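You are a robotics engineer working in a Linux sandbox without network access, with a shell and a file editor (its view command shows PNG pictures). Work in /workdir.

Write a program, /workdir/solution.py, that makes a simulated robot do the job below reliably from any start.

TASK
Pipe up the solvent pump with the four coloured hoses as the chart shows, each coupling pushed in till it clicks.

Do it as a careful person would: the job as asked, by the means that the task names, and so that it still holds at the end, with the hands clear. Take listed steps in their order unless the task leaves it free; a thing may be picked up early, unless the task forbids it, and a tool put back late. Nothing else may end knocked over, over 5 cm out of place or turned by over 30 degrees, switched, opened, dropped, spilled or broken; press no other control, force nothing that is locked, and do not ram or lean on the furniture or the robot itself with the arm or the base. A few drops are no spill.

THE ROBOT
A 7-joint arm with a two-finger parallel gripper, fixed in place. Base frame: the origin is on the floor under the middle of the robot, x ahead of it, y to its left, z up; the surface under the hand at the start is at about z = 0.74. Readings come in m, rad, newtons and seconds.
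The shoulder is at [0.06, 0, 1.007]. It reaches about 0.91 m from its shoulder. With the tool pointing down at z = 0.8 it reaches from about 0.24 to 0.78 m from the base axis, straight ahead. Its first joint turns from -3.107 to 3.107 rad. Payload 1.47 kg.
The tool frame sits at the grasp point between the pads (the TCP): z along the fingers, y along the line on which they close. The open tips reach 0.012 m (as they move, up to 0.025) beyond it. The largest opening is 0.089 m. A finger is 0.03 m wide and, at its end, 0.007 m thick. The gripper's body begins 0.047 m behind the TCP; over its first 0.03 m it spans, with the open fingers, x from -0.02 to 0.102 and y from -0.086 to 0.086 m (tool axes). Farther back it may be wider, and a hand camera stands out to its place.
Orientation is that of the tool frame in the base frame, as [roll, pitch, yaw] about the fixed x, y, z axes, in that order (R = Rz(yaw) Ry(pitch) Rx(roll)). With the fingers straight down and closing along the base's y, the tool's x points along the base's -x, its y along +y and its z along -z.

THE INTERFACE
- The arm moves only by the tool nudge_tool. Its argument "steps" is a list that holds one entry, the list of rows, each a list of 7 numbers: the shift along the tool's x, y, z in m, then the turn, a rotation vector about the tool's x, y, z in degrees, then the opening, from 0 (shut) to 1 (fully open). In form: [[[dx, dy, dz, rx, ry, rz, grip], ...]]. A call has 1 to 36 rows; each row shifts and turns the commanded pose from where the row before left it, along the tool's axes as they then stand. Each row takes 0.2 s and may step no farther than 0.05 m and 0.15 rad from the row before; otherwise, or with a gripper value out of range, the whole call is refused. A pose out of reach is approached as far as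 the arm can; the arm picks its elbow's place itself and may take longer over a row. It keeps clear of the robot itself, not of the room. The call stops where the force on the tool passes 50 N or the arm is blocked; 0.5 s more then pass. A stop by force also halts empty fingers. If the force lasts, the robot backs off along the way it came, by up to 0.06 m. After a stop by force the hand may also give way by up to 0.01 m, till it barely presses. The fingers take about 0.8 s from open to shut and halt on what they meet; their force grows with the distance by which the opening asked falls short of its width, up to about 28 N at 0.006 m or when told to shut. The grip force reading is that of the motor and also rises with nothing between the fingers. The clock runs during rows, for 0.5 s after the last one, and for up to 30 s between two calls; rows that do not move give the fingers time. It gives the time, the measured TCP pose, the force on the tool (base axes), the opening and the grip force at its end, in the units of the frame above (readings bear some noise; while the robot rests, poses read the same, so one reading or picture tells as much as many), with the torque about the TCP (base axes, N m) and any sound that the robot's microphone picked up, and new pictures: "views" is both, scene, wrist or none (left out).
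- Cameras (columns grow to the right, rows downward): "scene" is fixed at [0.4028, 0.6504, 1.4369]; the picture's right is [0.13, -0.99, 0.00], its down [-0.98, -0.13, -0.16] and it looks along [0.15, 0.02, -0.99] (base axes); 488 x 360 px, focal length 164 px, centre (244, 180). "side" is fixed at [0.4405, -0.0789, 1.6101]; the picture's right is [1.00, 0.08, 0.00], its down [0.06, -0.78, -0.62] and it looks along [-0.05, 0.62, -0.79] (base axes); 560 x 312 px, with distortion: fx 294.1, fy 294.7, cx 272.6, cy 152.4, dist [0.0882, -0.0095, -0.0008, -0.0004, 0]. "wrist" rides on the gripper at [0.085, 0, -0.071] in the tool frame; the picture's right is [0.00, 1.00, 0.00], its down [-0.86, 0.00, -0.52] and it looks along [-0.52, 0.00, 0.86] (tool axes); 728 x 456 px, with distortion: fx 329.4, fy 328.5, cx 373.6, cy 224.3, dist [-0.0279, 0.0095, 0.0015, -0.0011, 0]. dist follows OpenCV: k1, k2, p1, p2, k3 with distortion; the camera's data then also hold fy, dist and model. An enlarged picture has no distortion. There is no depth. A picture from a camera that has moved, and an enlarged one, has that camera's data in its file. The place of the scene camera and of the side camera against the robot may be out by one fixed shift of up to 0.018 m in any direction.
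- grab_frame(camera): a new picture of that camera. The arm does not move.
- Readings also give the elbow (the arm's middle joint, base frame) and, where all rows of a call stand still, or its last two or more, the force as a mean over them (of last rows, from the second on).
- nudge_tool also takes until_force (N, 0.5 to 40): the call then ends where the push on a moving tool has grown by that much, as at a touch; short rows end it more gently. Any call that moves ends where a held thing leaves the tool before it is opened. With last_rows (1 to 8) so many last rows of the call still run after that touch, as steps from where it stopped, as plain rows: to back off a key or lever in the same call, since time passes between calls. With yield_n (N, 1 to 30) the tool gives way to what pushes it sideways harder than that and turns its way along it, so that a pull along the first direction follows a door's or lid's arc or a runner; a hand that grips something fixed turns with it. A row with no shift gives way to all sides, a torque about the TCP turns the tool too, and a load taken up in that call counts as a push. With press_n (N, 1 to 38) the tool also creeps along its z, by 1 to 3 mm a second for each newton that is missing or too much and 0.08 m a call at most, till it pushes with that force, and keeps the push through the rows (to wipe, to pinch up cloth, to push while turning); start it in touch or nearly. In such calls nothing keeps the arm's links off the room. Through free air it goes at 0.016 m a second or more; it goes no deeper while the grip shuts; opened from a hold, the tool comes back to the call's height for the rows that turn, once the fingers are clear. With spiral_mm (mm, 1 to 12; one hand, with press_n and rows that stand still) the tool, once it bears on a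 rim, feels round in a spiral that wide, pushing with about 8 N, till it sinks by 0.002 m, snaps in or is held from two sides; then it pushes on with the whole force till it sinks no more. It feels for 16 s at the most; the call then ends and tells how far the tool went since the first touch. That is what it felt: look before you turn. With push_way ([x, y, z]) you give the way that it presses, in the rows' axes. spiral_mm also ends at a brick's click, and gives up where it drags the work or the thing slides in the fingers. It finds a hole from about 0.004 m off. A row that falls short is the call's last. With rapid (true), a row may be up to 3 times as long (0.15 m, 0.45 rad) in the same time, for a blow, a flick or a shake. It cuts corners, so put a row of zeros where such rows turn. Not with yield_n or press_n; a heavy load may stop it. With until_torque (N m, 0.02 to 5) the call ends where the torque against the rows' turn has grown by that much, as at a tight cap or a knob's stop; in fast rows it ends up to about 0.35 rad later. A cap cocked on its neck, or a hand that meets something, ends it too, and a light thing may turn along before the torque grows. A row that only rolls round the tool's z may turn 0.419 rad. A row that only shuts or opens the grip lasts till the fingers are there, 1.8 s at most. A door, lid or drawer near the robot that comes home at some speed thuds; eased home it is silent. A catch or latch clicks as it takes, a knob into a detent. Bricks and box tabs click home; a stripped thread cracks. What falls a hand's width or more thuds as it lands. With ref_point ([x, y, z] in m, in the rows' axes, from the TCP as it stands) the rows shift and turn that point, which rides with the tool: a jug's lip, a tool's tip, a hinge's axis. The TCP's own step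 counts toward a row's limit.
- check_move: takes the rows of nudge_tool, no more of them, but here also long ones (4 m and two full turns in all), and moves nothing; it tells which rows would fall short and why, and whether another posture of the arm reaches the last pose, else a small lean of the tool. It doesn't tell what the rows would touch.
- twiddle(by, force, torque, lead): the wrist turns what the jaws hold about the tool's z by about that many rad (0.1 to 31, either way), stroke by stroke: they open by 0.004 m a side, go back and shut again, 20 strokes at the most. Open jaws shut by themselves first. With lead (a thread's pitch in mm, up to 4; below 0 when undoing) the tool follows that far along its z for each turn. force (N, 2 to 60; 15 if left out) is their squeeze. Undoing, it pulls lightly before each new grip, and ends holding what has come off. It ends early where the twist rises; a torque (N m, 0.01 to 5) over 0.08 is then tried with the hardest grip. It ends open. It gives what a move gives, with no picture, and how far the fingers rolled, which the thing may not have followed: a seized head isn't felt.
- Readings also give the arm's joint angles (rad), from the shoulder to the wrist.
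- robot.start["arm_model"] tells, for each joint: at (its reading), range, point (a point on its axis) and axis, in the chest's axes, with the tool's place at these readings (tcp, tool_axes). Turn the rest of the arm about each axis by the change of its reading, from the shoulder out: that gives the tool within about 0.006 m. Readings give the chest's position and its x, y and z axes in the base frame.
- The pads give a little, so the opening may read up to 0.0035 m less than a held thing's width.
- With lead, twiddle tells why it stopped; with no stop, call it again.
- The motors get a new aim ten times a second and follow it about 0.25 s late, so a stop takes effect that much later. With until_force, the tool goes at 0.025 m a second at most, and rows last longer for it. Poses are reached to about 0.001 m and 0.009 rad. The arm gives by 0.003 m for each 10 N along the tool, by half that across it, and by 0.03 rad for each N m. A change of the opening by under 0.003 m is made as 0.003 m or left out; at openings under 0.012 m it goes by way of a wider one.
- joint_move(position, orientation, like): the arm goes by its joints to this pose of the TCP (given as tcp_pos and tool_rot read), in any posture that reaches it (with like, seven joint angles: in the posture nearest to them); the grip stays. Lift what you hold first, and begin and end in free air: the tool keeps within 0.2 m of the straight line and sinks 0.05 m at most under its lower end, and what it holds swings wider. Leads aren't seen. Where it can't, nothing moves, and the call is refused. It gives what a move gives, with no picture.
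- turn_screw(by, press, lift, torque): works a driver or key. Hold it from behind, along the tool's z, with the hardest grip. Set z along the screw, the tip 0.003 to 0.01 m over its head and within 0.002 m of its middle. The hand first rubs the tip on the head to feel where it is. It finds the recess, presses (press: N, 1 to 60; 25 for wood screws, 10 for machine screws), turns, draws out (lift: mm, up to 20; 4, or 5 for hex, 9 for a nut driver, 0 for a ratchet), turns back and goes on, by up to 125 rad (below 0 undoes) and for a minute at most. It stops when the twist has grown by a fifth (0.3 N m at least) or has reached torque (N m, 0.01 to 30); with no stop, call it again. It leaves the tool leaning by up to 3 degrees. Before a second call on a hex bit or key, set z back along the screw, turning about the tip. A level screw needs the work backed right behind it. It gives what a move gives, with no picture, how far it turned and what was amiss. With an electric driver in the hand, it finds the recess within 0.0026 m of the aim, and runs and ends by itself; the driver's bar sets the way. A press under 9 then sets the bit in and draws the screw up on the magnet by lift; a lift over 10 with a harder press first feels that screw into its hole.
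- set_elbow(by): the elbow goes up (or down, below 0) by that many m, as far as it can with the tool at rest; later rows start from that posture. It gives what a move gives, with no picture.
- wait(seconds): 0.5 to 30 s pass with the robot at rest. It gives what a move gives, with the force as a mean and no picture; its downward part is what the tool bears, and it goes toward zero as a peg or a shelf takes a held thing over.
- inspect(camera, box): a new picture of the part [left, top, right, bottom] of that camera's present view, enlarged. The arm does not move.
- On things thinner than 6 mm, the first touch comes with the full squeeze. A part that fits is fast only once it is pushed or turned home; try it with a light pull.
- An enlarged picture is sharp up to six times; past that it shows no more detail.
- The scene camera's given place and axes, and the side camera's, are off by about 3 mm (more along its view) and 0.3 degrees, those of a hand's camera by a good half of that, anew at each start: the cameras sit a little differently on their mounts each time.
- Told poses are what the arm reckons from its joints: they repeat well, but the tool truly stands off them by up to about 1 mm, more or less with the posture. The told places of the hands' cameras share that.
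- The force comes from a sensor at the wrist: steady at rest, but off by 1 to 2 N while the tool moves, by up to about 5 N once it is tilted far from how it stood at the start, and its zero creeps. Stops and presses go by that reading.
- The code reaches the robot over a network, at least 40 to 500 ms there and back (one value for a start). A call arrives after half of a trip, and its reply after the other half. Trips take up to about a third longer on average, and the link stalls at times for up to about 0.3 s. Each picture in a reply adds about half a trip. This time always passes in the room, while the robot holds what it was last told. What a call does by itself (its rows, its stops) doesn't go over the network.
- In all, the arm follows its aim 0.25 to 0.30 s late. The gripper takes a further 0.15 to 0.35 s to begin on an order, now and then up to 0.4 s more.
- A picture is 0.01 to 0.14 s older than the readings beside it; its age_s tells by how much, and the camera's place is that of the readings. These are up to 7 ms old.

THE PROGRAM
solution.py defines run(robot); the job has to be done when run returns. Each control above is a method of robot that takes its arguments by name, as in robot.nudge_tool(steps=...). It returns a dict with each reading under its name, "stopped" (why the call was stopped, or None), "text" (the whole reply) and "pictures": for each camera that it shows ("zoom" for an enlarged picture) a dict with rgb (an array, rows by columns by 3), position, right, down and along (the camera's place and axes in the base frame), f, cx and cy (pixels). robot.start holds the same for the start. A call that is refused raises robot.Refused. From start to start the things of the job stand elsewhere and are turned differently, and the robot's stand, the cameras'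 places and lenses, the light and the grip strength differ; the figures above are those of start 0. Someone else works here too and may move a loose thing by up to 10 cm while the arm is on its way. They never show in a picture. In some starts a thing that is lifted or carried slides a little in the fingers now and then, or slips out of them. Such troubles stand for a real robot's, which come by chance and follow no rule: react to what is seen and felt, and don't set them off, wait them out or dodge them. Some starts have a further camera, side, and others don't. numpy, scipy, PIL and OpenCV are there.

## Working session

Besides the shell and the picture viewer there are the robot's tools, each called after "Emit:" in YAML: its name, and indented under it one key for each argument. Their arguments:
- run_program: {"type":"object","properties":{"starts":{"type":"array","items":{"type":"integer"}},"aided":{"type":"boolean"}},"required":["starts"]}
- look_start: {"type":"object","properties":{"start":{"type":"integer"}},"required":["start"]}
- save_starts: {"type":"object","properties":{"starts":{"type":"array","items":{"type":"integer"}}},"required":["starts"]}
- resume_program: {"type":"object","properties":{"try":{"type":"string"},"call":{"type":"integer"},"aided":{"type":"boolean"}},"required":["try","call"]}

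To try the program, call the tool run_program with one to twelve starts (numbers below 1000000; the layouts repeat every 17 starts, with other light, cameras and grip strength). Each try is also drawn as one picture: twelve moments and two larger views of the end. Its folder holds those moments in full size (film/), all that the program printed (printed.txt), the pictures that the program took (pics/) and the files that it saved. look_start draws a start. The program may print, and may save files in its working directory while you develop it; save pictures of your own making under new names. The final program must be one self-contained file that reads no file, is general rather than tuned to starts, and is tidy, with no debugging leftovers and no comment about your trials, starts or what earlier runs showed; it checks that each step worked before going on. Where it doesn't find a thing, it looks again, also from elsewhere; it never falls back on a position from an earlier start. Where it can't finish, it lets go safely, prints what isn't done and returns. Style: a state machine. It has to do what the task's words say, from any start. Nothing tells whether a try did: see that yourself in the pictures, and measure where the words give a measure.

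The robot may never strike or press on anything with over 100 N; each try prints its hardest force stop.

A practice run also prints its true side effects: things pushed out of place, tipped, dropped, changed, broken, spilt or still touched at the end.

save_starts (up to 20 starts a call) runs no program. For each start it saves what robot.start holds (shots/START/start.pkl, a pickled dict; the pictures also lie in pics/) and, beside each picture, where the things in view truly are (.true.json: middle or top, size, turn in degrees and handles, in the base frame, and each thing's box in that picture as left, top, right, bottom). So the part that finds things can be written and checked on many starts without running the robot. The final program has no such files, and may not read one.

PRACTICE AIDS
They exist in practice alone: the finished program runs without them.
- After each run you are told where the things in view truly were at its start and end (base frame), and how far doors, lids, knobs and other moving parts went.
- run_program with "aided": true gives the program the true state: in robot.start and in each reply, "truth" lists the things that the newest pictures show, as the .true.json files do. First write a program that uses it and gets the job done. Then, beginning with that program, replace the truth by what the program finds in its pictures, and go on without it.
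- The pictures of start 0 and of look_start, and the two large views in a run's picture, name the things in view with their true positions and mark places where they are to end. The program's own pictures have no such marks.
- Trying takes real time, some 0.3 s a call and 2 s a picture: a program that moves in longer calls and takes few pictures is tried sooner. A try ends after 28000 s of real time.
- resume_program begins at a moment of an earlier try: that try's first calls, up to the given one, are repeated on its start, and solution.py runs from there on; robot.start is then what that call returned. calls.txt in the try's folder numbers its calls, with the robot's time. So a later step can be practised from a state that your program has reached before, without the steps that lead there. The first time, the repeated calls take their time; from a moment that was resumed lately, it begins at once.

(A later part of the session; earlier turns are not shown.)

View /workdir/v/a.png

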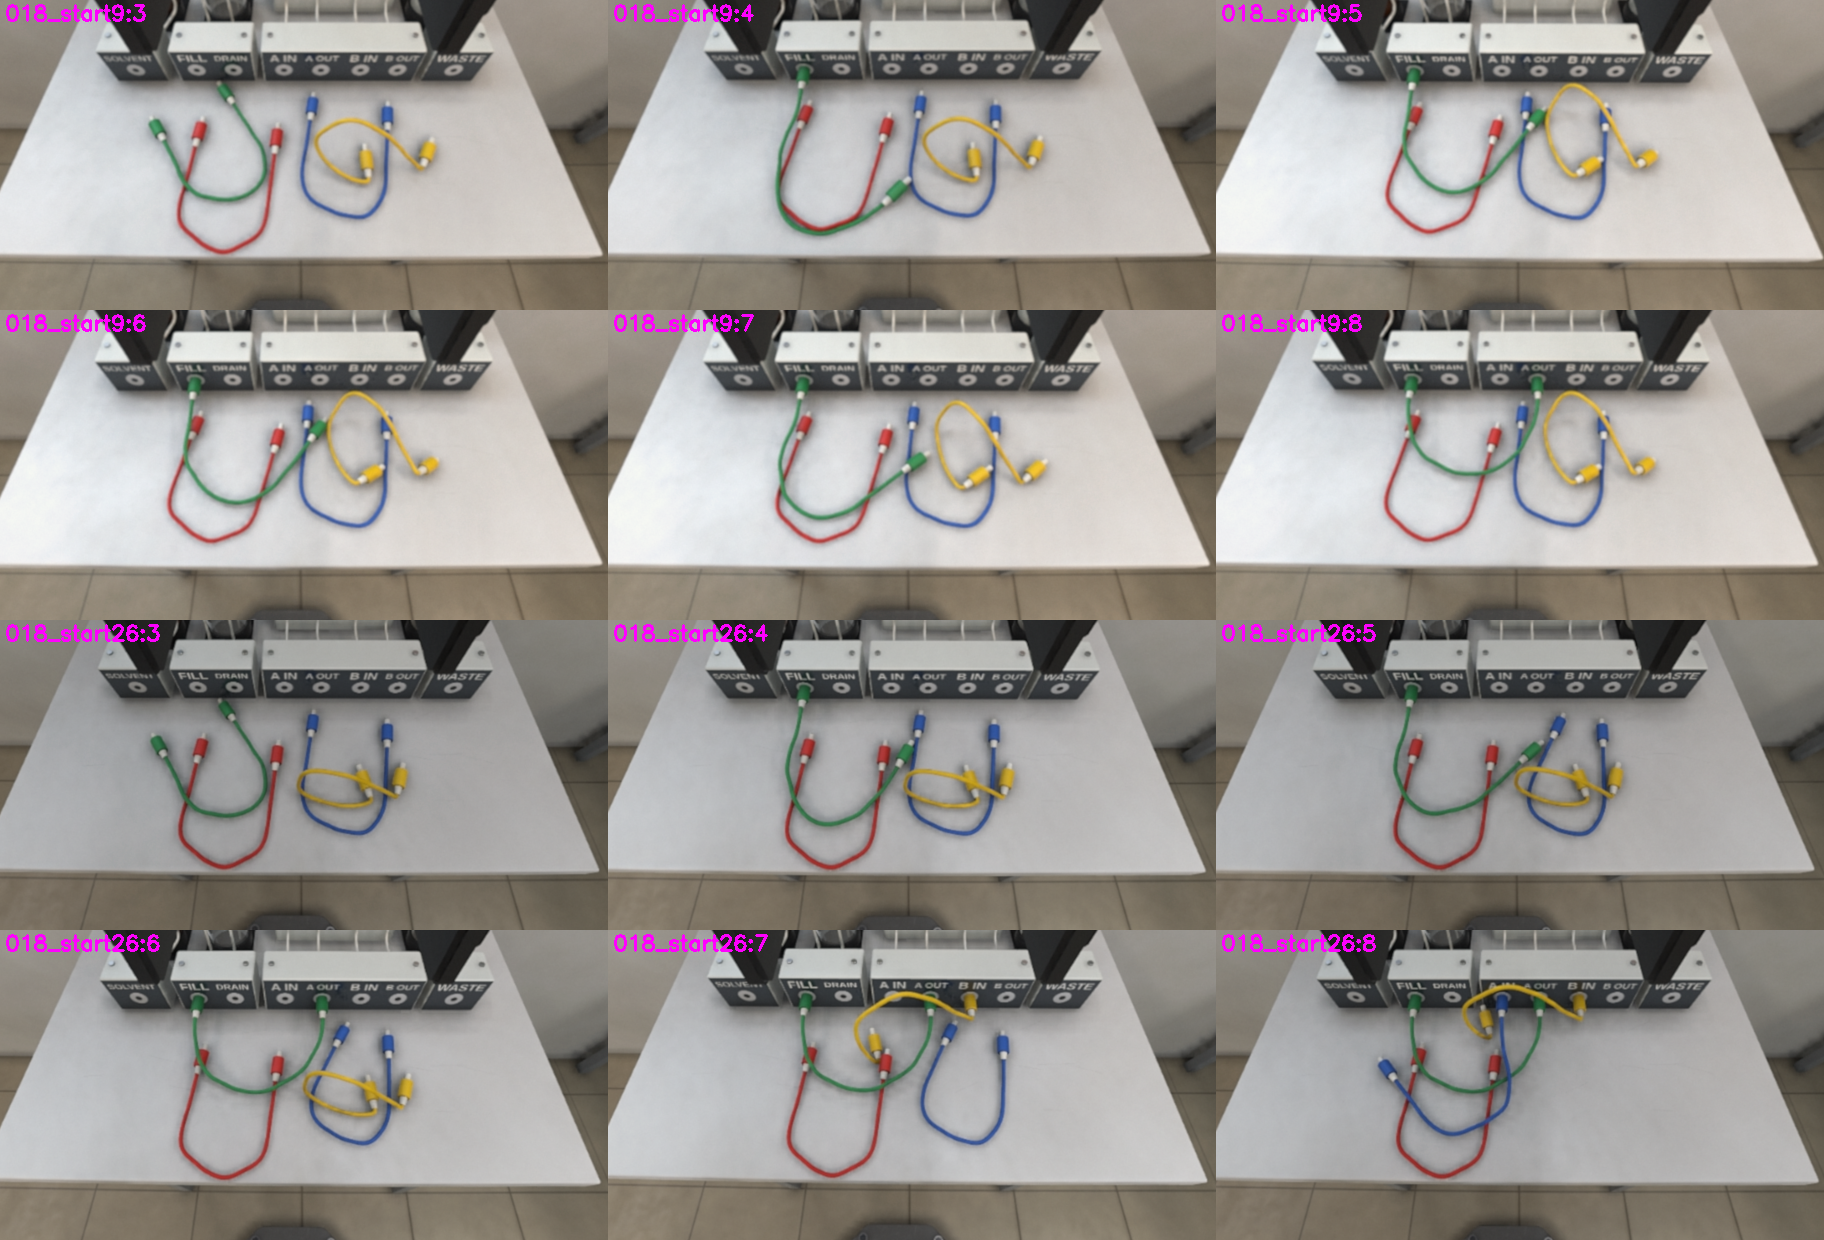

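```bash
cd /workdir && wc -l parts/*.py && cat parts/p0_head.py parts/p4_job.py
```

```text
   45 parts/p0_head.py
  158 parts/p1_view.py
  126 parts/p2a_ports.py
  195 parts/p2b_hoses.py
  179 parts/p3_arm.py
   39 parts/p3b_room.py
  167 parts/p3c_plan.py
  450 parts/p4_job.py
 1359 total
"""Pipe up the solvent pump with four coloured hoses, as its chart shows.

The wrist camera finds the row of ports and the loose couplings. Each coupling is
taken by its sleeve, measured in the fingers, set into its port, pushed until it
snaps and tried with a light pull. A state machine (class Job) runs these steps.

Lengths are in metres, angles in radians, forces in newtons.
"""
from collections import Counter
from copy import copy
from itertools import combinations, permutations, product

import cv2
import numpy as np
from scipy.ndimage import gaussian_filter1d, map_coordinates
from scipy.optimize import least_squares
from scipy.sparse.csgraph import dijkstra
from scipy.spatial import cKDTree
from scipy.spatial.transform import Rotation

UP = np.array([0.0, 0.0, 1.0])


def heading_vector(heading, pitch=0.0):
    """Unit vector with that compass heading, rising by pitch."""
    return np.array([np.cos(heading) * np.cos(pitch), np.sin(heading) * np.cos(pitch), np.sin(pitch)])


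def wrap(angle):
    return (angle + np.pi) % (2 * np.pi) - np.pi


def turn(vector):
    return Rotation.from_rotvec(vector).as_matrix()


def turn_between(start, end):
    """Rotation vector, in base axes, that takes one orientation to another."""
    return Rotation.from_matrix(end @ start.T).as_rotvec()


def hand(heading, tilt=0.0):
    """Tool axes with the fingers down and the camera trailing; tilt swings the fingertips ahead."""
    return turn(heading * UP) @ turn([0.0, -tilt, 0.0]) @ np.diag([-1.0, 1.0, -1.0])

# ---------------------------------------------------------------------------- the job

MOST_ROUNDS = 36
SEAT_DEPTH = NIPPLE_END - SLEEVE_FRONT
SEARCH = 0.001 * np.array([(0, 0), (0, 0), (0, -2), (0, 2), (2, 0), (-2, 0)])
# where the hand stands to survey the table: inward, left, height, heading and tilt
LOOKOUTS = [(-0.2, 0.25, 0.3, 0.0, 0.0), (-0.07, 0.12, 0.24, 0.0, -0.42), (-0.2, 0.0, 0.33, 0.0, 0.0),
            (-0.07, -0.12, 0.24, 0.0, -0.42), (-0.2, -0.25, 0.3, 0.0, 0.0)]
IN_FRONT = ((-0.31, -0.41, 0.0025), (0.04, 0.41, 0.07))
BEHIND = ((0.0, -0.33, 0.07), (0.095, 0.33, 0.16))


class Job:
    """The state machine. Each state is a method that returns the next state, or None at the end."""

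    def __init__(self, robot):
        self.robot, self.arm = robot, Arm(robot)
        self.first_view, self.first_pose = View(robot.start["pictures"]["wrist"]), (self.arm.position, self.arm.rot)
        self.offset, self.white = np.zeros(3), 1.0
        self.row = self.chart = self.lookouts = self.scene = None
        self.plugged, self.rounds = set(), 0
        self.failures, self.mishaps, self.options = Counter(), [], []
        # the step in hand: the hose, its coupling, the port, and how the hose is to be moved
        self.colour = self.target = self.port = self.path = None
        self.held = self.socket = None
        self.attempts = 0

    def run(self):
        state = self.find_ports
        while state is not None:
            state = state()

    # ---- looking and getting about

    def look(self, box=None):
        if box is None:
            reply = self.robot.grab_frame(camera="wrist")
        else:
            reply = self.robot.inspect(camera="wrist", box=box)
        view = View(next(iter(reply["pictures"].values())), self.offset, self.white)
        for side in (1, -1):
            corners = finger_corners(self.arm.opening, side) * [1.05, 1.0, 1.0] + [0, side * 0.0005, 0]
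            for first in range(0, len(corners) - 4, 4):
                view.hide(self.arm.position + corners[first:first + 8] @ self.arm.rot.T)
        return view

    def look_at(self, point, zoom):
        """An enlarged picture round that point."""
        position, rot = self.first_pose
        pixel = self.first_view.project([position + rot @ self.arm.rot.T @ (point - self.arm.position)])[0]
        size = np.array(self.first_view.grey.shape[::-1])
        corner = np.clip(pixel - size / zoom / 2, 0, size - size / zoom - 1)
        return self.look(np.r_[corner, corner + size / zoom].astype(int).tolist())

    def pose(self, inward, left, height, heading=0.0, tilt=0.0):
        """A tool pose given in the row's axes."""
        return self.row.to_base([inward, left, height]), hand(self.row.heading + heading, tilt)

    def raised(self, position, rot):
        """The pose above that one, and back from the apparatus, where the hand may turn freely."""
        inward, left, _ = self.row.to_row(position)
        return self.row.to_base([min(inward, -0.13), left, TRAVEL_HEIGHT]), rot

    def travel(self, poses, opening):
        """Bring the empty hand to the first pose, in a posture that serves for all of them."""
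        arm, chain = self.arm, self.arm.chain
        present = chain.margin(arm.joints, [(arm.position, arm.rot)] + poses)
        if present < 0.1:
            margin, joints = chain.best_posture([self.raised(*poses[0])] + poses)
            if margin > present + 0.02:
                arm.move(self.raised(arm.position, arm.rot))
                arm.change_posture(joints)
        return arm.move(poses[0], opening=opening, rest=1)

    def descend(self, position, rot, opening):
        """Come down to the pose by feel. Returns how far above it the hand has stopped."""
        arm = self.arm
        arm.move((position + 0.035 * UP, rot), opening=opening, rest=2, until_force=8)
        if not arm.reply["stopped"]:
            aim = position + np.clip(position + 0.035 * UP - arm.position, -0.002, 0.002)
            arm.move((aim + 0.006 * UP, rot), step=0.005, until_force=5)
            if not arm.reply["stopped"]:
                arm.move((aim, rot), step=0.002, until_force=5)
        if arm.reply["stopped"]:
            arm.move((arm.position + 0.0005 * UP, rot))
        return arm.position[2] - position[2]

    # ---- getting to know the place

    def find_ports(self):
        arm, view = self.arm, self.first_view
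        bearing, height = np.arctan2(arm.position[1], arm.position[0]), max(arm.position[2], 1.05)
        for swing in (0.0, 0.45, -0.45, 0.9, -0.9, None):
            self.row = match_row(find_rings(view))
            if self.row is not None:
                return self.calibrate
            if swing is not None:
                arm.move((0.33 * heading_vector(bearing + swing) + height * UP, hand(bearing + swing + 0.1)), rest=1)
                view = self.look()
        return self.finish

    def calibrate(self):
        """Correct the camera's place by the open fingers, then measure the row from near by."""
        arm, views, offsets = self.arm, [], []
        for left in (0.12, -0.12):
            self.travel([self.pose(-0.16, left + 0.03 * self.failures["row"], 0.13)], FULL_OPENING)
            views.append(self.look())
            offsets.append(camera_offset(views[-1], arm.position, arm.rot, arm.opening))
        offsets = [offset for offset in offsets if offset is not None]
        offset = np.mean(offsets, axis=0) if offsets else np.zeros(3)
        for view in views:
            view.position = view.position + offset @ view.axes
        row, share = refine_row(self.row, views, range(8), [0.01, 0.01, 0.005, 0.03], (0.006, 0.004, 0.002, 0.001))
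        if not offsets or share < 0.6:
            self.failures["row"] += 1
            return self.calibrate if self.failures["row"] < 3 else self.finish
        self.row, self.offset, self.white = row, offset, table_white(views[0], row)
        self.lookouts = [arm.chain.within_reach(*self.pose(*lookout)) for lookout in LOOKOUTS]
        return self.study_chart

    def study_chart(self):
        for inward, left, height, tilt in [(-0.05, 0.0, 0.3, 1.1), (-0.05, 0.05, 0.27, 1.2), (0.0, -0.05, 0.33, 1.0)]:
            self.travel([self.pose(inward, left, height, 0.0, tilt)], FULL_OPENING)
            self.chart = read_chart(self.look(), self.row)
            if self.chart is not None:
                return self.survey
        return self.finish

    # ---- deciding

    def survey(self):
        """Map the hoses afresh, and check that what was plugged in still is."""
        self.rounds += 1
        views = []
        for pose in self.lookouts[::1 if self.row.to_row(self.arm.position)[1] > 0 else -1]:
            self.travel([pose], FULL_OPENING)
            views.append(self.look())
        earlier, self.scene = self.scene, Scene(self.row, views, *IN_FRONT)
        if any(len(trace) < 12 and (earlier is None or len(earlier.hoses[colour]) >= 12)
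               for colour, trace in self.scene.hoses.items()):
            return self.survey
        popped = self.arm.sounds.pop("pop", 0)
        kept = {port for colour, ports in self.chart.items() for port in self.plugged.intersection(ports)
                if self.scene.shows(colour, port) > (0.75 if popped else 0.4) and self.scene.gap_at(port) < 0.005}
        if popped and kept and kept == self.plugged:
            kept.remove(max(kept, key=self.scene.gap_at))
        self.plugged = kept
        return self.choose

    def free_ports(self, colour):
        return [port for port in self.chart[colour] if port not in self.plugged]

    def seated(self, colour):
        """The couplings of that colour that are plugged in."""
        return [Coupling(colour, [*(self.row.port(port) - SLEEVE_FRONT * self.row.inward), self.row.heading, 0.0])
                for port in self.chart[colour] if port in self.plugged]

    def loose(self, colour):
        return [c for c in self.scene.couplings if c.colour == colour
                and all(np.linalg.norm(c.middle - other.middle) > 0.014 for other in self.seated(colour))]

    def other_end(self, coupling):
        others = self.seated(coupling.colour) + [c for c in self.loose(coupling.colour) if c is not coupling]
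        return others[0] if others else None

    def troubles(self, point):
        """How often taking hold at this place came to nothing."""
        return sum(np.linalg.norm(point - place) < 0.012 for place in self.mishaps)

    def mishap(self, place, then):
        self.mishaps.append(place)
        self.failures[self.colour] += 0.5
        return then

    def port_for(self, coupling):
        """The left end of a hose's bend goes to its left port, so that the hose doesn't cross itself."""
        free, other = self.free_ports(coupling.colour), self.other_end(coupling)
        bend = np.vstack([self.scene.hoses[coupling.colour], coupling.middle]).mean(axis=0)
        leftness = (coupling.middle - bend) @ coupling.side - (other is not None and (other.middle - bend) @ other.side)
        return free[0] if leftness > 0 else free[-1]

    def bend_side(self, colour, port):
        """1 if the hose is to bend to the left from that port, -1 if to the right."""
        return -1 if port == self.chart[colour][0] else 1

    def landing(self, colour, port):
        return plan_landing(self.scene, colour, port, self.bend_side(colour, port))

    def choose(self):
        """Weigh the steps that are open. A hose that is half plugged in comes first, and one on top before one below."""
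        unfinished = [colour for colour in self.chart if self.free_ports(colour)]
        if not unfinished or self.rounds > MOST_ROUNDS:
            return self.finish
        options = []
        for colour in unfinished:
            loose, free = self.loose(colour), self.free_ports(colour)
            cost = 3 * sum(self.scene.lies_under(colour, other) for other in unfinished if other != colour)
            cost += self.failures[colour] - 6 * (len(free) == 1)
            for coupling in loose:
                port, room = self.port_for(coupling), sleeve_grasp(self.scene, coupling, coupling)[0]
                if self.row.port_of(coupling) in free:
                    options.append((cost - 10, self.shove, colour, coupling, self.row.port_of(coupling)))
                    continue
                if room > 0 and self.troubles(coupling.middle) < 2:
                    ease = min(room / 0.008, 1) + (self.landing(colour, port)[0] / 0.025 if len(free) == 2 else 0)
                    options.append((cost - ease, self.grasp, colour, coupling, port))
                if len(free) == 1:
                    options.append((cost + 1, self.prepare_pull, colour, coupling, None))
            if len(free) == 2:
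                inward = self.row.to_row(self.scene.hoses[colour])[:, 0]
                strayed = (len(inward) < 12 or inward.max() > -0.015) and all(item[2] != colour for item in options)
                options.append((cost + (-2 if strayed else 1), self.prepare_fetch, colour, None, None))
            elif not loose:
                options.append((cost + 1, self.prepare_pull, colour, None, None))
        self.options = sorted(options, key=lambda option: option[0])
        return self.next_option

    def next_option(self):
        if not self.options:
            self.failures["choice"] += 1
            self.mishaps = []
            return self.survey if self.failures["choice"] < 3 else self.finish
        _, state, self.colour, self.target, self.port = self.options.pop(0)
        return state

    # ---- plugging one coupling in

    def unwinding(self, heading):
        """The target's heading from the row's, counted so that turning it to 0 leaves a plain bend in the hose."""
        heading, other = wrap(heading - self.row.heading), self.seated(self.colour)[0]
        outward = -self.bend_side(self.colour, self.port)
        splay = wrap(outward * (other.heading - self.row.heading) + 0.7) - 0.7
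        bend = wrap(np.pi / 2 - outward * heading + splay) + np.pi / 2
        if np.linalg.norm(self.target.middle - other.middle) < 0.26 * np.cos(bend / 2):
            bend += 2 * np.pi
        return outward * (splay + np.pi - bend)

    def carry_path(self, position, rot):
        """From the grasp up, over, and down in front of the port.

        A hose with both ends loose is lifted till it hangs free, so that it comes to lie on top of the others.
        """
        inward, left, _ = self.row.to_row(position)
        start, end = np.array([min(inward, -0.06), left]), np.array([-0.06, PORT_OFFSETS[self.port]])
        if self.seated(self.colour):
            heading = self.unwinding(heading_of(rot))
            over = [self.pose(*(start + share * (end - start)), CARRY_HEIGHT, heading * (1 - share))
                    for share in np.linspace(0, 1, 4)]
        else:
            over = [self.pose(*start, CARRY_HEIGHT, heading_of(rot) - self.row.heading),
                    self.pose(max(start[0], -0.13), left, HANG_HEIGHT), *self.landing(self.colour, self.port)[1],
                    self.pose(*end, CARRY_HEIGHT)]
            over = [self.arm.chain.within_reach(*pose) for pose in over]
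        return [(position + 0.02 * UP - 0.004 * self.row.inward, rot), *over,
                self.pose(-0.045, end[1], PORT_HEIGHT + HOLD[2])]

    def grasp(self):
        """Measure the coupling from two places near by, then take it by its sleeve."""
        arm, row, coupling = self.arm, self.row, self.target
        _, (position, rot), opening = sleeve_grasp(self.scene, coupling, coupling)
        above = (position + 0.085 * UP, rot)
        aside = (position + 0.11 * UP - 0.06 * coupling.side * np.copysign(1, coupling.side @ row.inward), rot)
        self.travel([aside, above, (position, rot)] + self.carry_path(position, rot), opening)
        views = [self.look_at(coupling.middle, 3).only(self.colour)]
        arm.move(above, rest=1)
        views.append(self.look_at(coupling.middle, 3).only(self.colour))
        coupling, shares = coupling.refined(views, [0.004, 0.004, 0.003, 0.2, 0.1], (0.004, 0.002, 0.001))
        pitch = coupling.pitch * (abs(coupling.pitch) > 0.03)
        resting = row.table + RESTING_HEIGHT * np.cos(pitch) + SLEEVE_FRONT * abs(np.sin(pitch))
        if coupling.middle[2] < resting + 0.0018:
            coupling = Coupling(self.colour, [*coupling.middle[:2], resting, coupling.heading, pitch])
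            coupling, _ = coupling.refined(views[1:], [0.002, 0.002, 1e-6, 0.03, 1e-6], (0.002, 0.001))
        room, (position, rot), opening = sleeve_grasp(self.scene, self.target, coupling)
        if min(shares) < 0.5 or room < -0.003:
            return self.mishap(self.target.middle, self.withdraw)
        self.descend(position, rot, opening)
        if (coupling.middle - arm.position) @ arm.rot[:, 2] > TIP - 0.001:
            return self.mishap(self.target.middle, self.withdraw)
        arm.set_opening(0.0)
        if not 0.011 < arm.opening < 0.0165:
            return self.mishap(self.target.middle, self.let_go)
        self.held = ((coupling.middle - arm.position) @ arm.rot * [1, 0, 1], np.arcsin(-coupling.axis @ arm.rot[:, 2]))
        return self.carry

    def carry(self):
        arm, self.attempts = self.arm, 0
        path = self.carry_path(arm.position, arm.rot)
        if not arm.venture(path) or arm.opening < 0.009:
            return self.mishap(self.target.middle, self.let_go)
        return self.align if arm.move(path[-1], rest=2) else self.mishap(self.target.middle, self.put_down)

    def in_hand(self, middle, pitch):
        axis = self.arm.rot @ [-np.cos(pitch), 0, -np.sin(pitch)]
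        return Coupling(self.colour, [*(self.arm.position + self.arm.rot @ middle),
                                      np.arctan2(axis[1], axis[0]), np.arcsin(axis[2])])

    def align(self):
        """From just in front of the port, measure it and how the coupling now sits in the fingers."""
        arm, (middle, pitch) = self.arm, self.held
        near = [port for port in range(8) if abs(port - self.port) <= 1]
        row, _ = refine_row(self.row, [self.look()], near, [0.001, 0.002, 0.001, 0.001], (0.002, 0.001))
        self.socket = row.port(self.port)
        view = self.look_at(self.in_hand(middle, pitch).at(-0.003), 4).unhidden()
        fits = [self.in_hand(middle + [slide, 0, 0], pitch + tip).refined(
                    [view], [0.003, 0.0005, 0.002, 0.01, 0.1], (0.003, 0.0015, 0.0008), held=True)
                for slide, tip in [(0, 0), (0, 0.3), (0, -0.3), (0.005, 0), (-0.005, 0)]]
        coupling, (share,) = max(fits, key=lambda fit: fit[1][0] + 0.1 * (fit is fits[0]))
        self.held = ((coupling.middle - arm.position) @ arm.rot, np.arcsin(-coupling.axis @ arm.rot[:, 2]))
        if share < 0.5 or not -0.42 < self.held[1] < 0.24 or self.held[0][0] > 0.001:
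            return self.mishap(self.target.middle, self.put_down)
        return self.push

    def press(self, mouth, rot, rise):
        """Push from the pose at the port's mouth, giving way sideways, till a snap or a stop. Returns the depth.

        The hand goes up by rise once the nipple has entered, which levels a coupling that sits askew.
        """
        arm, inward = self.arm, self.row.inward
        arm.move((mouth - 0.003 * inward, rot), step=0.005, rest=2)
        zero, arm.sounds["snap"], risen = arm.force, 0, 0.0
        arm.move((arm.aim + (mouth - arm.position) + 0.002 * inward + 0.0005 * UP, arm.aim_rot),
                 step=0.0015, rest=2, loaded=True)
        for _ in range(25):
            depth, force = (arm.position - mouth) @ inward, arm.force - zero
            thrust = -force @ inward
            aside = force + thrust * inward
            if arm.sounds["snap"] or thrust > 32 or (thrust > 8 and depth < 0.002) or depth > SEAT_DEPTH + 0.008:
                break
            lift = np.clip(rise * (depth > 0.0018) - risen, -0.002, 0.002)
            risen += lift
            step = (0.0022 * inward + 0.0005 * UP) * (np.linalg.norm(aside) < 4) * (1 - 250 * abs(lift))
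            arm.move((arm.aim + step + lift * UP + np.clip(0.0002 * aside, -0.001, 0.001),
                      turn(0.7 * turn_between(arm.rot, rot)) @ arm.aim_rot), rest=2, loaded=True)
        return (arm.position - mouth) @ inward

    def push(self):
        """Push the nipple in till it snaps, then try it with a light pull."""
        arm, inward, (middle, pitch) = self.arm, self.row.inward, self.held
        tilt = np.clip(-pitch, -0.07, 0.25)
        rot = hand(self.row.heading, tilt)
        nipple = middle + NIPPLE_END * np.array([-np.cos(pitch), 0, -np.sin(pitch)])
        mouth = self.socket - rot @ nipple + self.row.axes[:, 1:] @ SEARCH[self.attempts]
        depth = self.press(mouth, rot, NIPPLE_END * np.sin(pitch + tilt))
        home, snapped = arm.position, arm.sounds["snap"]
        if snapped:
            arm.move((home - 0.003 * inward, arm.rot), step=0.003, rest=3, loaded=True)
            if (home - arm.position) @ inward < 0.0023:
                self.plugged.add(self.port)
        if snapped or depth > 0.005:
            arm.move((home, arm.rot), rest=1, loaded=True)
            return self.let_go if self.port in self.plugged else self.mishap(self.target.middle, self.let_go)
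        arm.move((mouth - 0.016 * inward, hand(self.row.heading)), step=0.003, rest=2)
        self.attempts += 1
        return self.align if self.attempts < len(SEARCH) else self.mishap(self.target.middle, self.put_down)

    def shove(self):
        """Push a coupling that stands part way in its port home, by the back of its sleeve."""
        arm, inward, rot = self.arm, self.row.inward, hand(self.row.heading)
        mouth = self.row.port(self.port) + HOLD[2] * UP - (NIPPLE_END - SLEEVE_REAR + FINGER_HALF_WIDTH) * inward
        self.travel([(mouth + 0.08 * UP, rot), (mouth, rot)], HOSE_OPENING)
        if self.descend(mouth - 0.003 * inward, rot, HOSE_OPENING) > 0.002:
            return self.mishap(self.target.middle, self.withdraw)
        arm.set_opening(2 * CONE_BASE_RADIUS + 0.001)
        depth = self.press(mouth, rot, 0.0)
        if arm.sounds["snap"] or abs(depth - SEAT_DEPTH) < 0.0015:
            self.plugged.add(self.port)
        arm.move((arm.position - 0.002 * inward, rot), rest=1, loaded=True)
        return self.let_go if self.port in self.plugged else self.mishap(self.target.middle, self.let_go)

    # ---- freeing a coupling by its hose

    def prepare_pull(self):
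        """Plan for the loose end of a half plugged hose. If its coupling doesn't show, it lies where the hose ends."""
        trace, anchor = self.scene.hoses[self.colour], self.seated(self.colour)[0].at(CONE_END)
        if self.target is None:
            lengths = length_along(trace, anchor)
            if np.isfinite(lengths).sum() < 6:
                return self.next_option
            last, before = trace[np.argsort(-np.where(np.isfinite(lengths), lengths, 0))[[0, 5]]]
            heading = np.arctan2(*(last - before)[1::-1])
            self.target = Coupling(self.colour, [*(last + 0.025 * heading_vector(heading)), heading, 0.0])
        (port,) = self.plugged.intersection(self.chart[self.colour])
        self.path = plan_pull(self.scene, self.target, port, self.bend_side(self.colour, port), self.troubles)
        return self.take_hose if self.path is not None else self.next_option

    def prepare_fetch(self):
        """Plan for a loose hose whose couplings can't be taken where they lie."""
        if len(self.scene.hoses[self.colour]) < 12:
            return self.look_behind
        self.path = plan_fetch(self.scene, self.scene, self.colour, self.troubles)
        return self.take_hose if self.path is not None else self.next_option

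    def look_behind(self):
        """A hose that isn't in front of the ports may stand up behind their blocks. Look there from four sides."""
        rough = self.row.to_row(Scene(self.row, self.scene.views, *BEHIND).hoses[self.colour])
        left = np.median(rough[:, 1]) if len(rough) else 0.17 * (self.rounds % 3 - 1)
        views = []
        for heading, tilt in [(0.6, 0.3), (0.0, 0.0), (0.0, 0.7), (-0.6, 0.3)]:
            middle, rot = self.pose(0.06, left, 0.11, heading, tilt)
            self.travel([self.arm.chain.within_reach(middle - rot @ [-0.055, 0.0, 0.16], rot)], FULL_OPENING)
            views.append(self.look())
        self.path = plan_fetch(self.scene, Scene(self.row, views, *BEHIND), self.colour, self.troubles)
        return self.take_hose if self.path is not None else self.next_option

    def take_hose(self):
        arm, (position, rot) = self.arm, self.path[0]
        self.path[1:] = [arm.chain.within_reach(*pose) for pose in self.path[1:]]
        self.travel([(position + 0.1 * UP, rot)] + self.path, HOSE_OPENING)
        if self.descend(position - 0.001 * UP, rot, HOSE_OPENING) > 0.006:
            return self.mishap(position, self.withdraw)
        arm.set_opening(0.0)
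        return self.mishap(position, self.move_hose if 0.0008 < arm.opening < 0.006 else self.let_go)

    def move_hose(self):
        """Behind the blocks there is no plugged hose to spare, and a coupling may be wedged: pull harder there."""
        if self.arm.venture(self.path[1:-1], 12 if self.row.to_row(self.arm.position)[0] > 0.05 else 5):
            self.arm.move(self.path[-1], step=0.004, until_force=4)
        return self.let_go

    # ---- letting go

    def put_down(self):
        """Lay the coupling down a little way back from the ports."""
        self.arm.move((self.arm.position - 0.03 * self.row.inward, self.arm.rot), until_force=5)
        self.arm.move((at_height(self.row, self.arm.position, TIP + 0.003), self.arm.rot), step=0.004, until_force=4)
        return self.let_go

    def let_go(self):
        self.arm.set_opening(max(self.arm.opening + 0.011, 0.022), loaded=True)
        return self.withdraw

    def withdraw(self):
        """Rise clear. If a hose hangs on the fingers, give way to it, work the fingers and try again more firmly."""
        arm = self.arm
        arm.move((arm.aim + 0.06 * UP, arm.aim_rot), step=0.02, until_force=5)
        for opening, force in [(0.06, 5), (FULL_OPENING, 5), (0.025, 8), (FULL_OPENING, 14), (0.04, 22)]:
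            position, rot = self.raised(arm.aim, arm.aim_rot)
            arm.move((arm.aim * [1, 1, 0] + position[2] * UP, rot), (position, rot), opening=opening, until_force=force)
            if not arm.reply["stopped"]:
                return self.survey
            arm.move((arm.position + 0.02 * arm.force / (np.linalg.norm(arm.force) + 1.0), arm.rot), until_force=5)
        return self.finish

    def finish(self):
        missing = [PORT_NAMES[port] for port in range(8) if port not in self.plugged]
        print("Not connected: " + ", ".join(missing) if missing else "All four hoses are connected.")


def run(robot):
    Job(robot).run()
```

```bash
cd /workdir && cat parts/p3c_plan.py parts/p3b_room.py
```

```text
# ---------------------------------------------------------------------------- where to take hold

HOLD = np.array([-0.007, 0.0, 0.0185])  # where a coupling's middle is to sit, in tool axes
HOSE_OPENING = 0.02
CARRY_HEIGHT, TRAVEL_HEIGHT, HANG_HEIGHT = 0.08, 0.27, 0.37
# where the hand ends laying a hose down, and where its free coupling then rests: out from the port and to the side
LANDINGS = [((0.107, -0.01), (0.075, 0.123)), ((0.1, 0.03), (0.095, 0.15)), ((0.148, 0.02), (0.122, 0.144)),
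            ((0.185, 0.01), (0.152, 0.15))]
# places along and across a coupling that have to be clear for the fingers to take it
FOOTPRINT = np.array(list(product([-0.022, -0.007, 0.008, 0.02], [-0.012, 0.0, 0.012]))).T


def heading_of(rot):
    return np.arctan2(rot[1, 1], rot[0, 1]) - np.pi / 2


def at_height(row, point, height):
    return np.array([point[0], point[1], row.table + height])


def sleeve_grasp(scene, coupling, seen):
    """(room, pose, opening) for the sleeve of the scene's coupling, now seen there.

    The grip is deep and the opening wide where they can be; a shallow grip passes over a hose on the table.
    """
    row, balls = scene.row, scene.obstacles([other for other in scene.couplings if other is not coupling])
    offsets = balls[:, :3] - coupling.middle
    own = (offsets @ coupling.axis < CONE_END) & (np.linalg.norm(np.cross(offsets, coupling.axis), axis=1) < 0.005)
    balls = balls[(np.linalg.norm(offsets, axis=1) < 0.08) & ~own]
    grasps = []
    for tilt in {np.clip(seen.pitch, -0.4, 0.3), np.clip(0.0, seen.pitch - 0.03, seen.pitch + 0.2)}:
        rot = hand(seen.heading, tilt)
        for shallow, opening in product((0.0, 0.002, 0.004), (0.032, 0.027, 0.022)):
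            position = seen.middle - rot @ (HOLD + [0, 0, shallow])
            lowest = (position + finger_corners(2 * SLEEVE_RADIUS, 1) @ rot.T)[:, 2].min()
            position = position + max(0.0, row.table + 0.0007 - lowest) * UP
            room = min(finger_room(position, rot, opening, balls), apparatus_room(row, position, rot, opening))
            merit = min(room, 0.003) + 0.1 * opening - 0.3 * shallow - 0.01 * abs(tilt - seen.pitch)
            grasps.append((merit, room, (position, rot), opening))
    return max(grasps, key=lambda grasp: grasp[0])[1:]


def hose_grasps(scene, colour):
    """For straight, level stretches of the hose with room for the fingers: (ease, index among its points, pose)."""
    row, trace, others = scene.row, scene.hoses[colour], scene.obstacles(scene.couplings, colour)
    for index, point in enumerate(trace):
        near = trace[np.linalg.norm(trace - point, axis=1) < 0.017]
        if len(near) < 4:
            continue
        middle = near.mean(axis=0)
        _, spreads, (way, _, _) = np.linalg.svd(near - middle)
        if spreads[1] > 0.35 * spreads[0] or abs(way[2]) > 0.5:
            continue
        middle += way * (way @ (point - middle))
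        strands = trace[(np.linalg.norm(np.cross(trace - middle, way), axis=1) > 0.009)
                        & (np.abs((trace - middle) @ way) < FINGER_HALF_WIDTH)]
        balls = np.vstack([others, np.c_[strands, np.full(len(strands), HOSE_RADIUS)]])
        balls = balls[np.linalg.norm(balls[:, :3] - middle, axis=1) < 0.08]
        position = at_height(row, middle, max(0.0, middle[2] - row.table - 0.007) + TIP)
        for sign in (1, -1):
            rot = hand(np.arctan2(sign * way[1], sign * way[0]))
            room = min(finger_room(position - 0.002 * UP, rot, HOSE_OPENING, balls),
                       apparatus_room(row, position, rot, HOSE_OPENING))
            if room > 0:
                yield (min(room / 0.004, 2) - 200 * max(0.0, LEAST_REACH - np.linalg.norm(position[:2])), index,
                       (position, rot))


def clearance(scene, points, colour):
    """How far, seen from above, the points lie from the ports and from the hoses of other colours, up to 0.03.

    A hose that lies flat on the table is less in the way than one that hangs above it.
    """
    balls = np.vstack([scene.obstacles([c for c in scene.couplings if c.colour != colour], colour), np.zeros(4)])
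    tree = cKDTree(np.c_[balls[:, :2], 0.01 * (balls[:, 2] < scene.row.table + 0.005)])
    return np.minimum(tree.query(points * [1, 1, 0])[0], np.minimum(-scene.row.to_row(points)[..., 0] - 0.01, 0.03))


def resting_place(scene, colour, port, side, out, aside):
    """(clearance, coupling) for the free end of a hose that bends to that side of its port and comes to rest there."""
    row, left = scene.row, PORT_OFFSETS[port] + side * aside
    coupling = Coupling(colour, [*row.to_base([-out, left, RESTING_HEIGHT]),
                                 row.heading + side * (6 * (out + aside) - 0.8), 0.0])
    gaps = clearance(scene, coupling.at(*FOOTPRINT), colour)
    return (2 * gaps.min() + gaps.mean()) / 3 - max(0.0, abs(left) - 0.275), coupling


def plan_landing(scene, colour, port, side):
    """For a hose that hangs from the hand and bends to that side: (clearance, poses) that lay it down by the port.

    The hose springs into its bend as it comes down, and the hand gives way to that. Where the hand does so decides
    where the free coupling comes to rest, and that place is chosen to be clear.
    """
    merits = [resting_place(scene, colour, port, side, *place)[0] - 0.03 * place[0] for _, place in LANDINGS]
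    out, aside = LANDINGS[np.argmax(merits)][0]
    way = [(0.085, 0.06, HANG_HEIGHT), (0.085, 0.06, 0.29), (0.065, 0.033, 0.22), (0.03, 0.005, 0.17), (0, 0, 0.12)]
    return max(merits), [(scene.row.to_base([ahead - out, PORT_OFFSETS[port] + side * (aside + more), height]),
                          hand(scene.row.heading)) for ahead, more, height in way]


def plan_pull(scene, coupling, port, side, troubles):
    """Poses that take the hose just behind its hemmed-in coupling and lay that in the clear, or None.

    The hose's other end is in the port, and it is to bend to that side.
    """
    row, colour = scene.row, coupling.colour
    lengths = length_along(scene.hoses[colour], coupling.at(CONE_END))
    grasps = [(abs(lengths[index] - 0.025) / 0.02 - ease + 2 * troubles(pose[0])
               + 0.2 * abs(wrap(heading_of(pose[1]) - row.heading)), lengths[index], pose)
              for ease, index, pose in hose_grasps(scene, colour) if lengths[index] < 0.2]
    if not grasps:
        return None
    _, length, (position, rot) = min(grasps, key=lambda grasp: grasp[0])
    places = [resting_place(scene, colour, port, side, out, aside)
              for out, aside in product(np.arange(0.06, 0.161, 0.0125), np.arange(0.12, 0.186, 0.0125))
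              if aside > 0.095 + 0.3 * out]
    shifts = np.array([np.linalg.norm(place.middle - coupling.middle) for _, place in places])
    goal = places[np.argmax(np.array([gap for gap, _ in places]) - 0.05 * shifts - (shifts < 0.025))][1]
    swing = turn(wrap(goal.heading - coupling.heading) * UP)
    place = at_height(row, goal.middle + swing @ (position - coupling.middle), 0.0)
    back = (position - coupling.middle) * [1, 1, 0]
    drawn = position + 0.025 * back / np.linalg.norm(back) + 0.012 * UP
    if apparatus_room(row, drawn, rot, 0.005) < 0.002:
        drawn = position + 0.012 * UP
    height = CARRY_HEIGHT + 0.3 * length
    path = [(drawn, rot), (at_height(row, drawn, height), rot), (place + height * UP, swing @ rot),
            (place + (TIP + 0.004) * UP, swing @ rot)]
    anchor = row.port(port) - (SLEEVE_FRONT - CONE_END) * row.inward
    reach = max(HOSE_LENGTH - length - 0.04, np.linalg.norm(position - anchor))
    return [(position, rot)] + [(anchor + (point - anchor) * min(1.0, reach / np.linalg.norm(point - anchor)), axes)
                                for point, axes in path]


def plan_fetch(scene, source, colour, troubles):
    """Poses that lift a loose hose by its bend, as source shows it, and lay it out before the ports, or None."""
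    row, trace = scene.row, source.hoses[colour]
    local = row.to_row(trace)
    couplings = [coupling for coupling in source.couplings if coupling.colour == colour]
    # the bend is the part farthest from the couplings; where they don't show, the most outward and highest part
    bend = 2 * local[:, 2] - local[:, 0]
    if len(couplings) == 2:
        bend = np.min([np.linalg.norm(trace - coupling.middle, axis=1) for coupling in couplings], axis=0)
    grasps = [(3 * troubles(pose[0]) - 60 * bend[index] - ease, pose)
              for ease, index, pose in hose_grasps(source, colour)]
    if not grasps:
        return None
    position, rot = min(grasps, key=lambda grasp: grasp[0])[1]
    ends = [coupling.middle for coupling in couplings]
    legs = (np.mean(ends if len(ends) == 2 else trace, axis=0) - position) * [1, 1, 0] + 0.02 * row.inward
    legs += 0.03 * rot[:, 1] * np.sign(legs @ rot[:, 1])
    legs /= np.linalg.norm(legs)
    level = turn(wrap(row.heading - np.arctan2(legs[1], legs[0])) * UP) @ rot
    places = np.mgrid[-0.09:-0.045:0.01, -0.19:0.191:0.01, 0:1].reshape(3, -1).T
    spots = np.array([list(product([-0.025, -0.01, 0.01], side * np.array([0.045, 0.06, 0.075]), [0.0]))
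                      for side in (1, -1)])
    gaps = clearance(scene, row.to_base(places[:, None, None] + spots), colour)
    merits = (gaps.mean(axis=2) + gaps.min(axis=2)).sum(axis=1) + gaps.min(axis=2).max(axis=1)
    inward, left, _ = places[np.argmax(merits - 0.05 * np.abs(places[:, 1]))]
    height = position[2] - row.table
    if height > 0.08:
        # a hose that stands up in an arch keeps that shape, and is set down as it stood
        drawn, laying = position + 0.02 * UP, [(-0.04, 0.33), (-0.04, height + 0.02), (-0.04, height)]
    else:
        drawn = position + 0.05 * UP - 0.05 * legs
        laying = [(0.0, 0.33), (0.0, 0.2), (-0.05, 0.17), (-0.11, 0.11), (-0.13, 0.06), (-0.135, TIP + 0.004)]
    return [(position, rot), (drawn, rot), (at_height(row, drawn, 0.33), rot)] + [
        (row.to_base([inward + back, left, up]), level) for back, up in laying]
# ---------------------------------------------------------------------------- room for the hand

TIP = 0.025
FINGER_HALF_WIDTH = 0.015
# how far a finger stands out beyond its pad, by height above the fingertip
FINGER_HEIGHTS, FINGER_BULGE = [0.0, 0.016, 0.017, 0.045, 0.065], [0.008, 0.008, 0.013, 0.018, 0.036]
# the port blocks, the pump and the two bottles, as boxes in the row's axes
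APPARATUS = np.array([[[0.0, -0.269, -0.1], [0.052, 0.269, 0.066]], [[0.11, -0.19, -0.1], [0.3, 0.19, 0.115]],
                      [[0.098, -0.27, -0.1], [0.3, -0.19, 0.17]], [[0.098, 0.19, -0.1], [0.3, 0.27, 0.17]]])


def finger_corners(opening, side):
    """Corners of one finger and its linkage, in tool axes."""
    tip = 0.012 + (TIP - 0.012) * np.sqrt(max(0.0, 1 - (opening / FULL_OPENING) ** 2))
    return np.array([[x, side * (opening / 2 + y), tip - height] for height, bulge in zip(FINGER_HEIGHTS, FINGER_BULGE)
                     for x in (-FINGER_HALF_WIDTH, FINGER_HALF_WIDTH) for y in (0.0, bulge)])


def finger_room(position, rot, opening, balls):
    """The gap between the balls and all that the fingers sweep in coming down and closing.

    The fingers come down by feel, so they may graze what lies under their tips.
    """
    x, y, z = ((balls[:, :3] - position) @ rot).T
    width = opening / 2 + np.interp(TIP - z + 0.5 * balls[:, 3], FINGER_HEIGHTS, FINGER_BULGE)
    gaps = np.array([np.abs(x) - FINGER_HALF_WIDTH, np.abs(y) - width, z - TIP + 0.002])
    outside = np.linalg.norm(np.maximum(gaps, 0), axis=0) + np.minimum(gaps.max(axis=0), 0)
    return (outside - balls[:, 3]).min(initial=0.02)


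def apparatus_room(row, position, rot, opening):
    """The gap between the hand and the apparatus."""
    heights = np.arange(0.0, 0.072, 0.003)[:, None]
    finger = np.stack(np.broadcast_arrays(np.linspace(-FINGER_HALF_WIDTH, FINGER_HALF_WIDTH, 7), opening / 2
                                          + np.interp(heights, FINGER_HEIGHTS, FINGER_BULGE), TIP - heights), axis=2)
    body = np.mgrid[-0.02:0.103:0.02, -0.07:0.071:0.02, -0.047:0:1].reshape(3, -1).T
    points = np.vstack([finger.reshape(-1, 3), finger.reshape(-1, 3) * [1, -1, 1], body])
    points = row.to_row(position + points @ rot.T)
    return min(np.maximum(low - points, points - high).max(axis=1).min() for low, high in APPARATUS)
```

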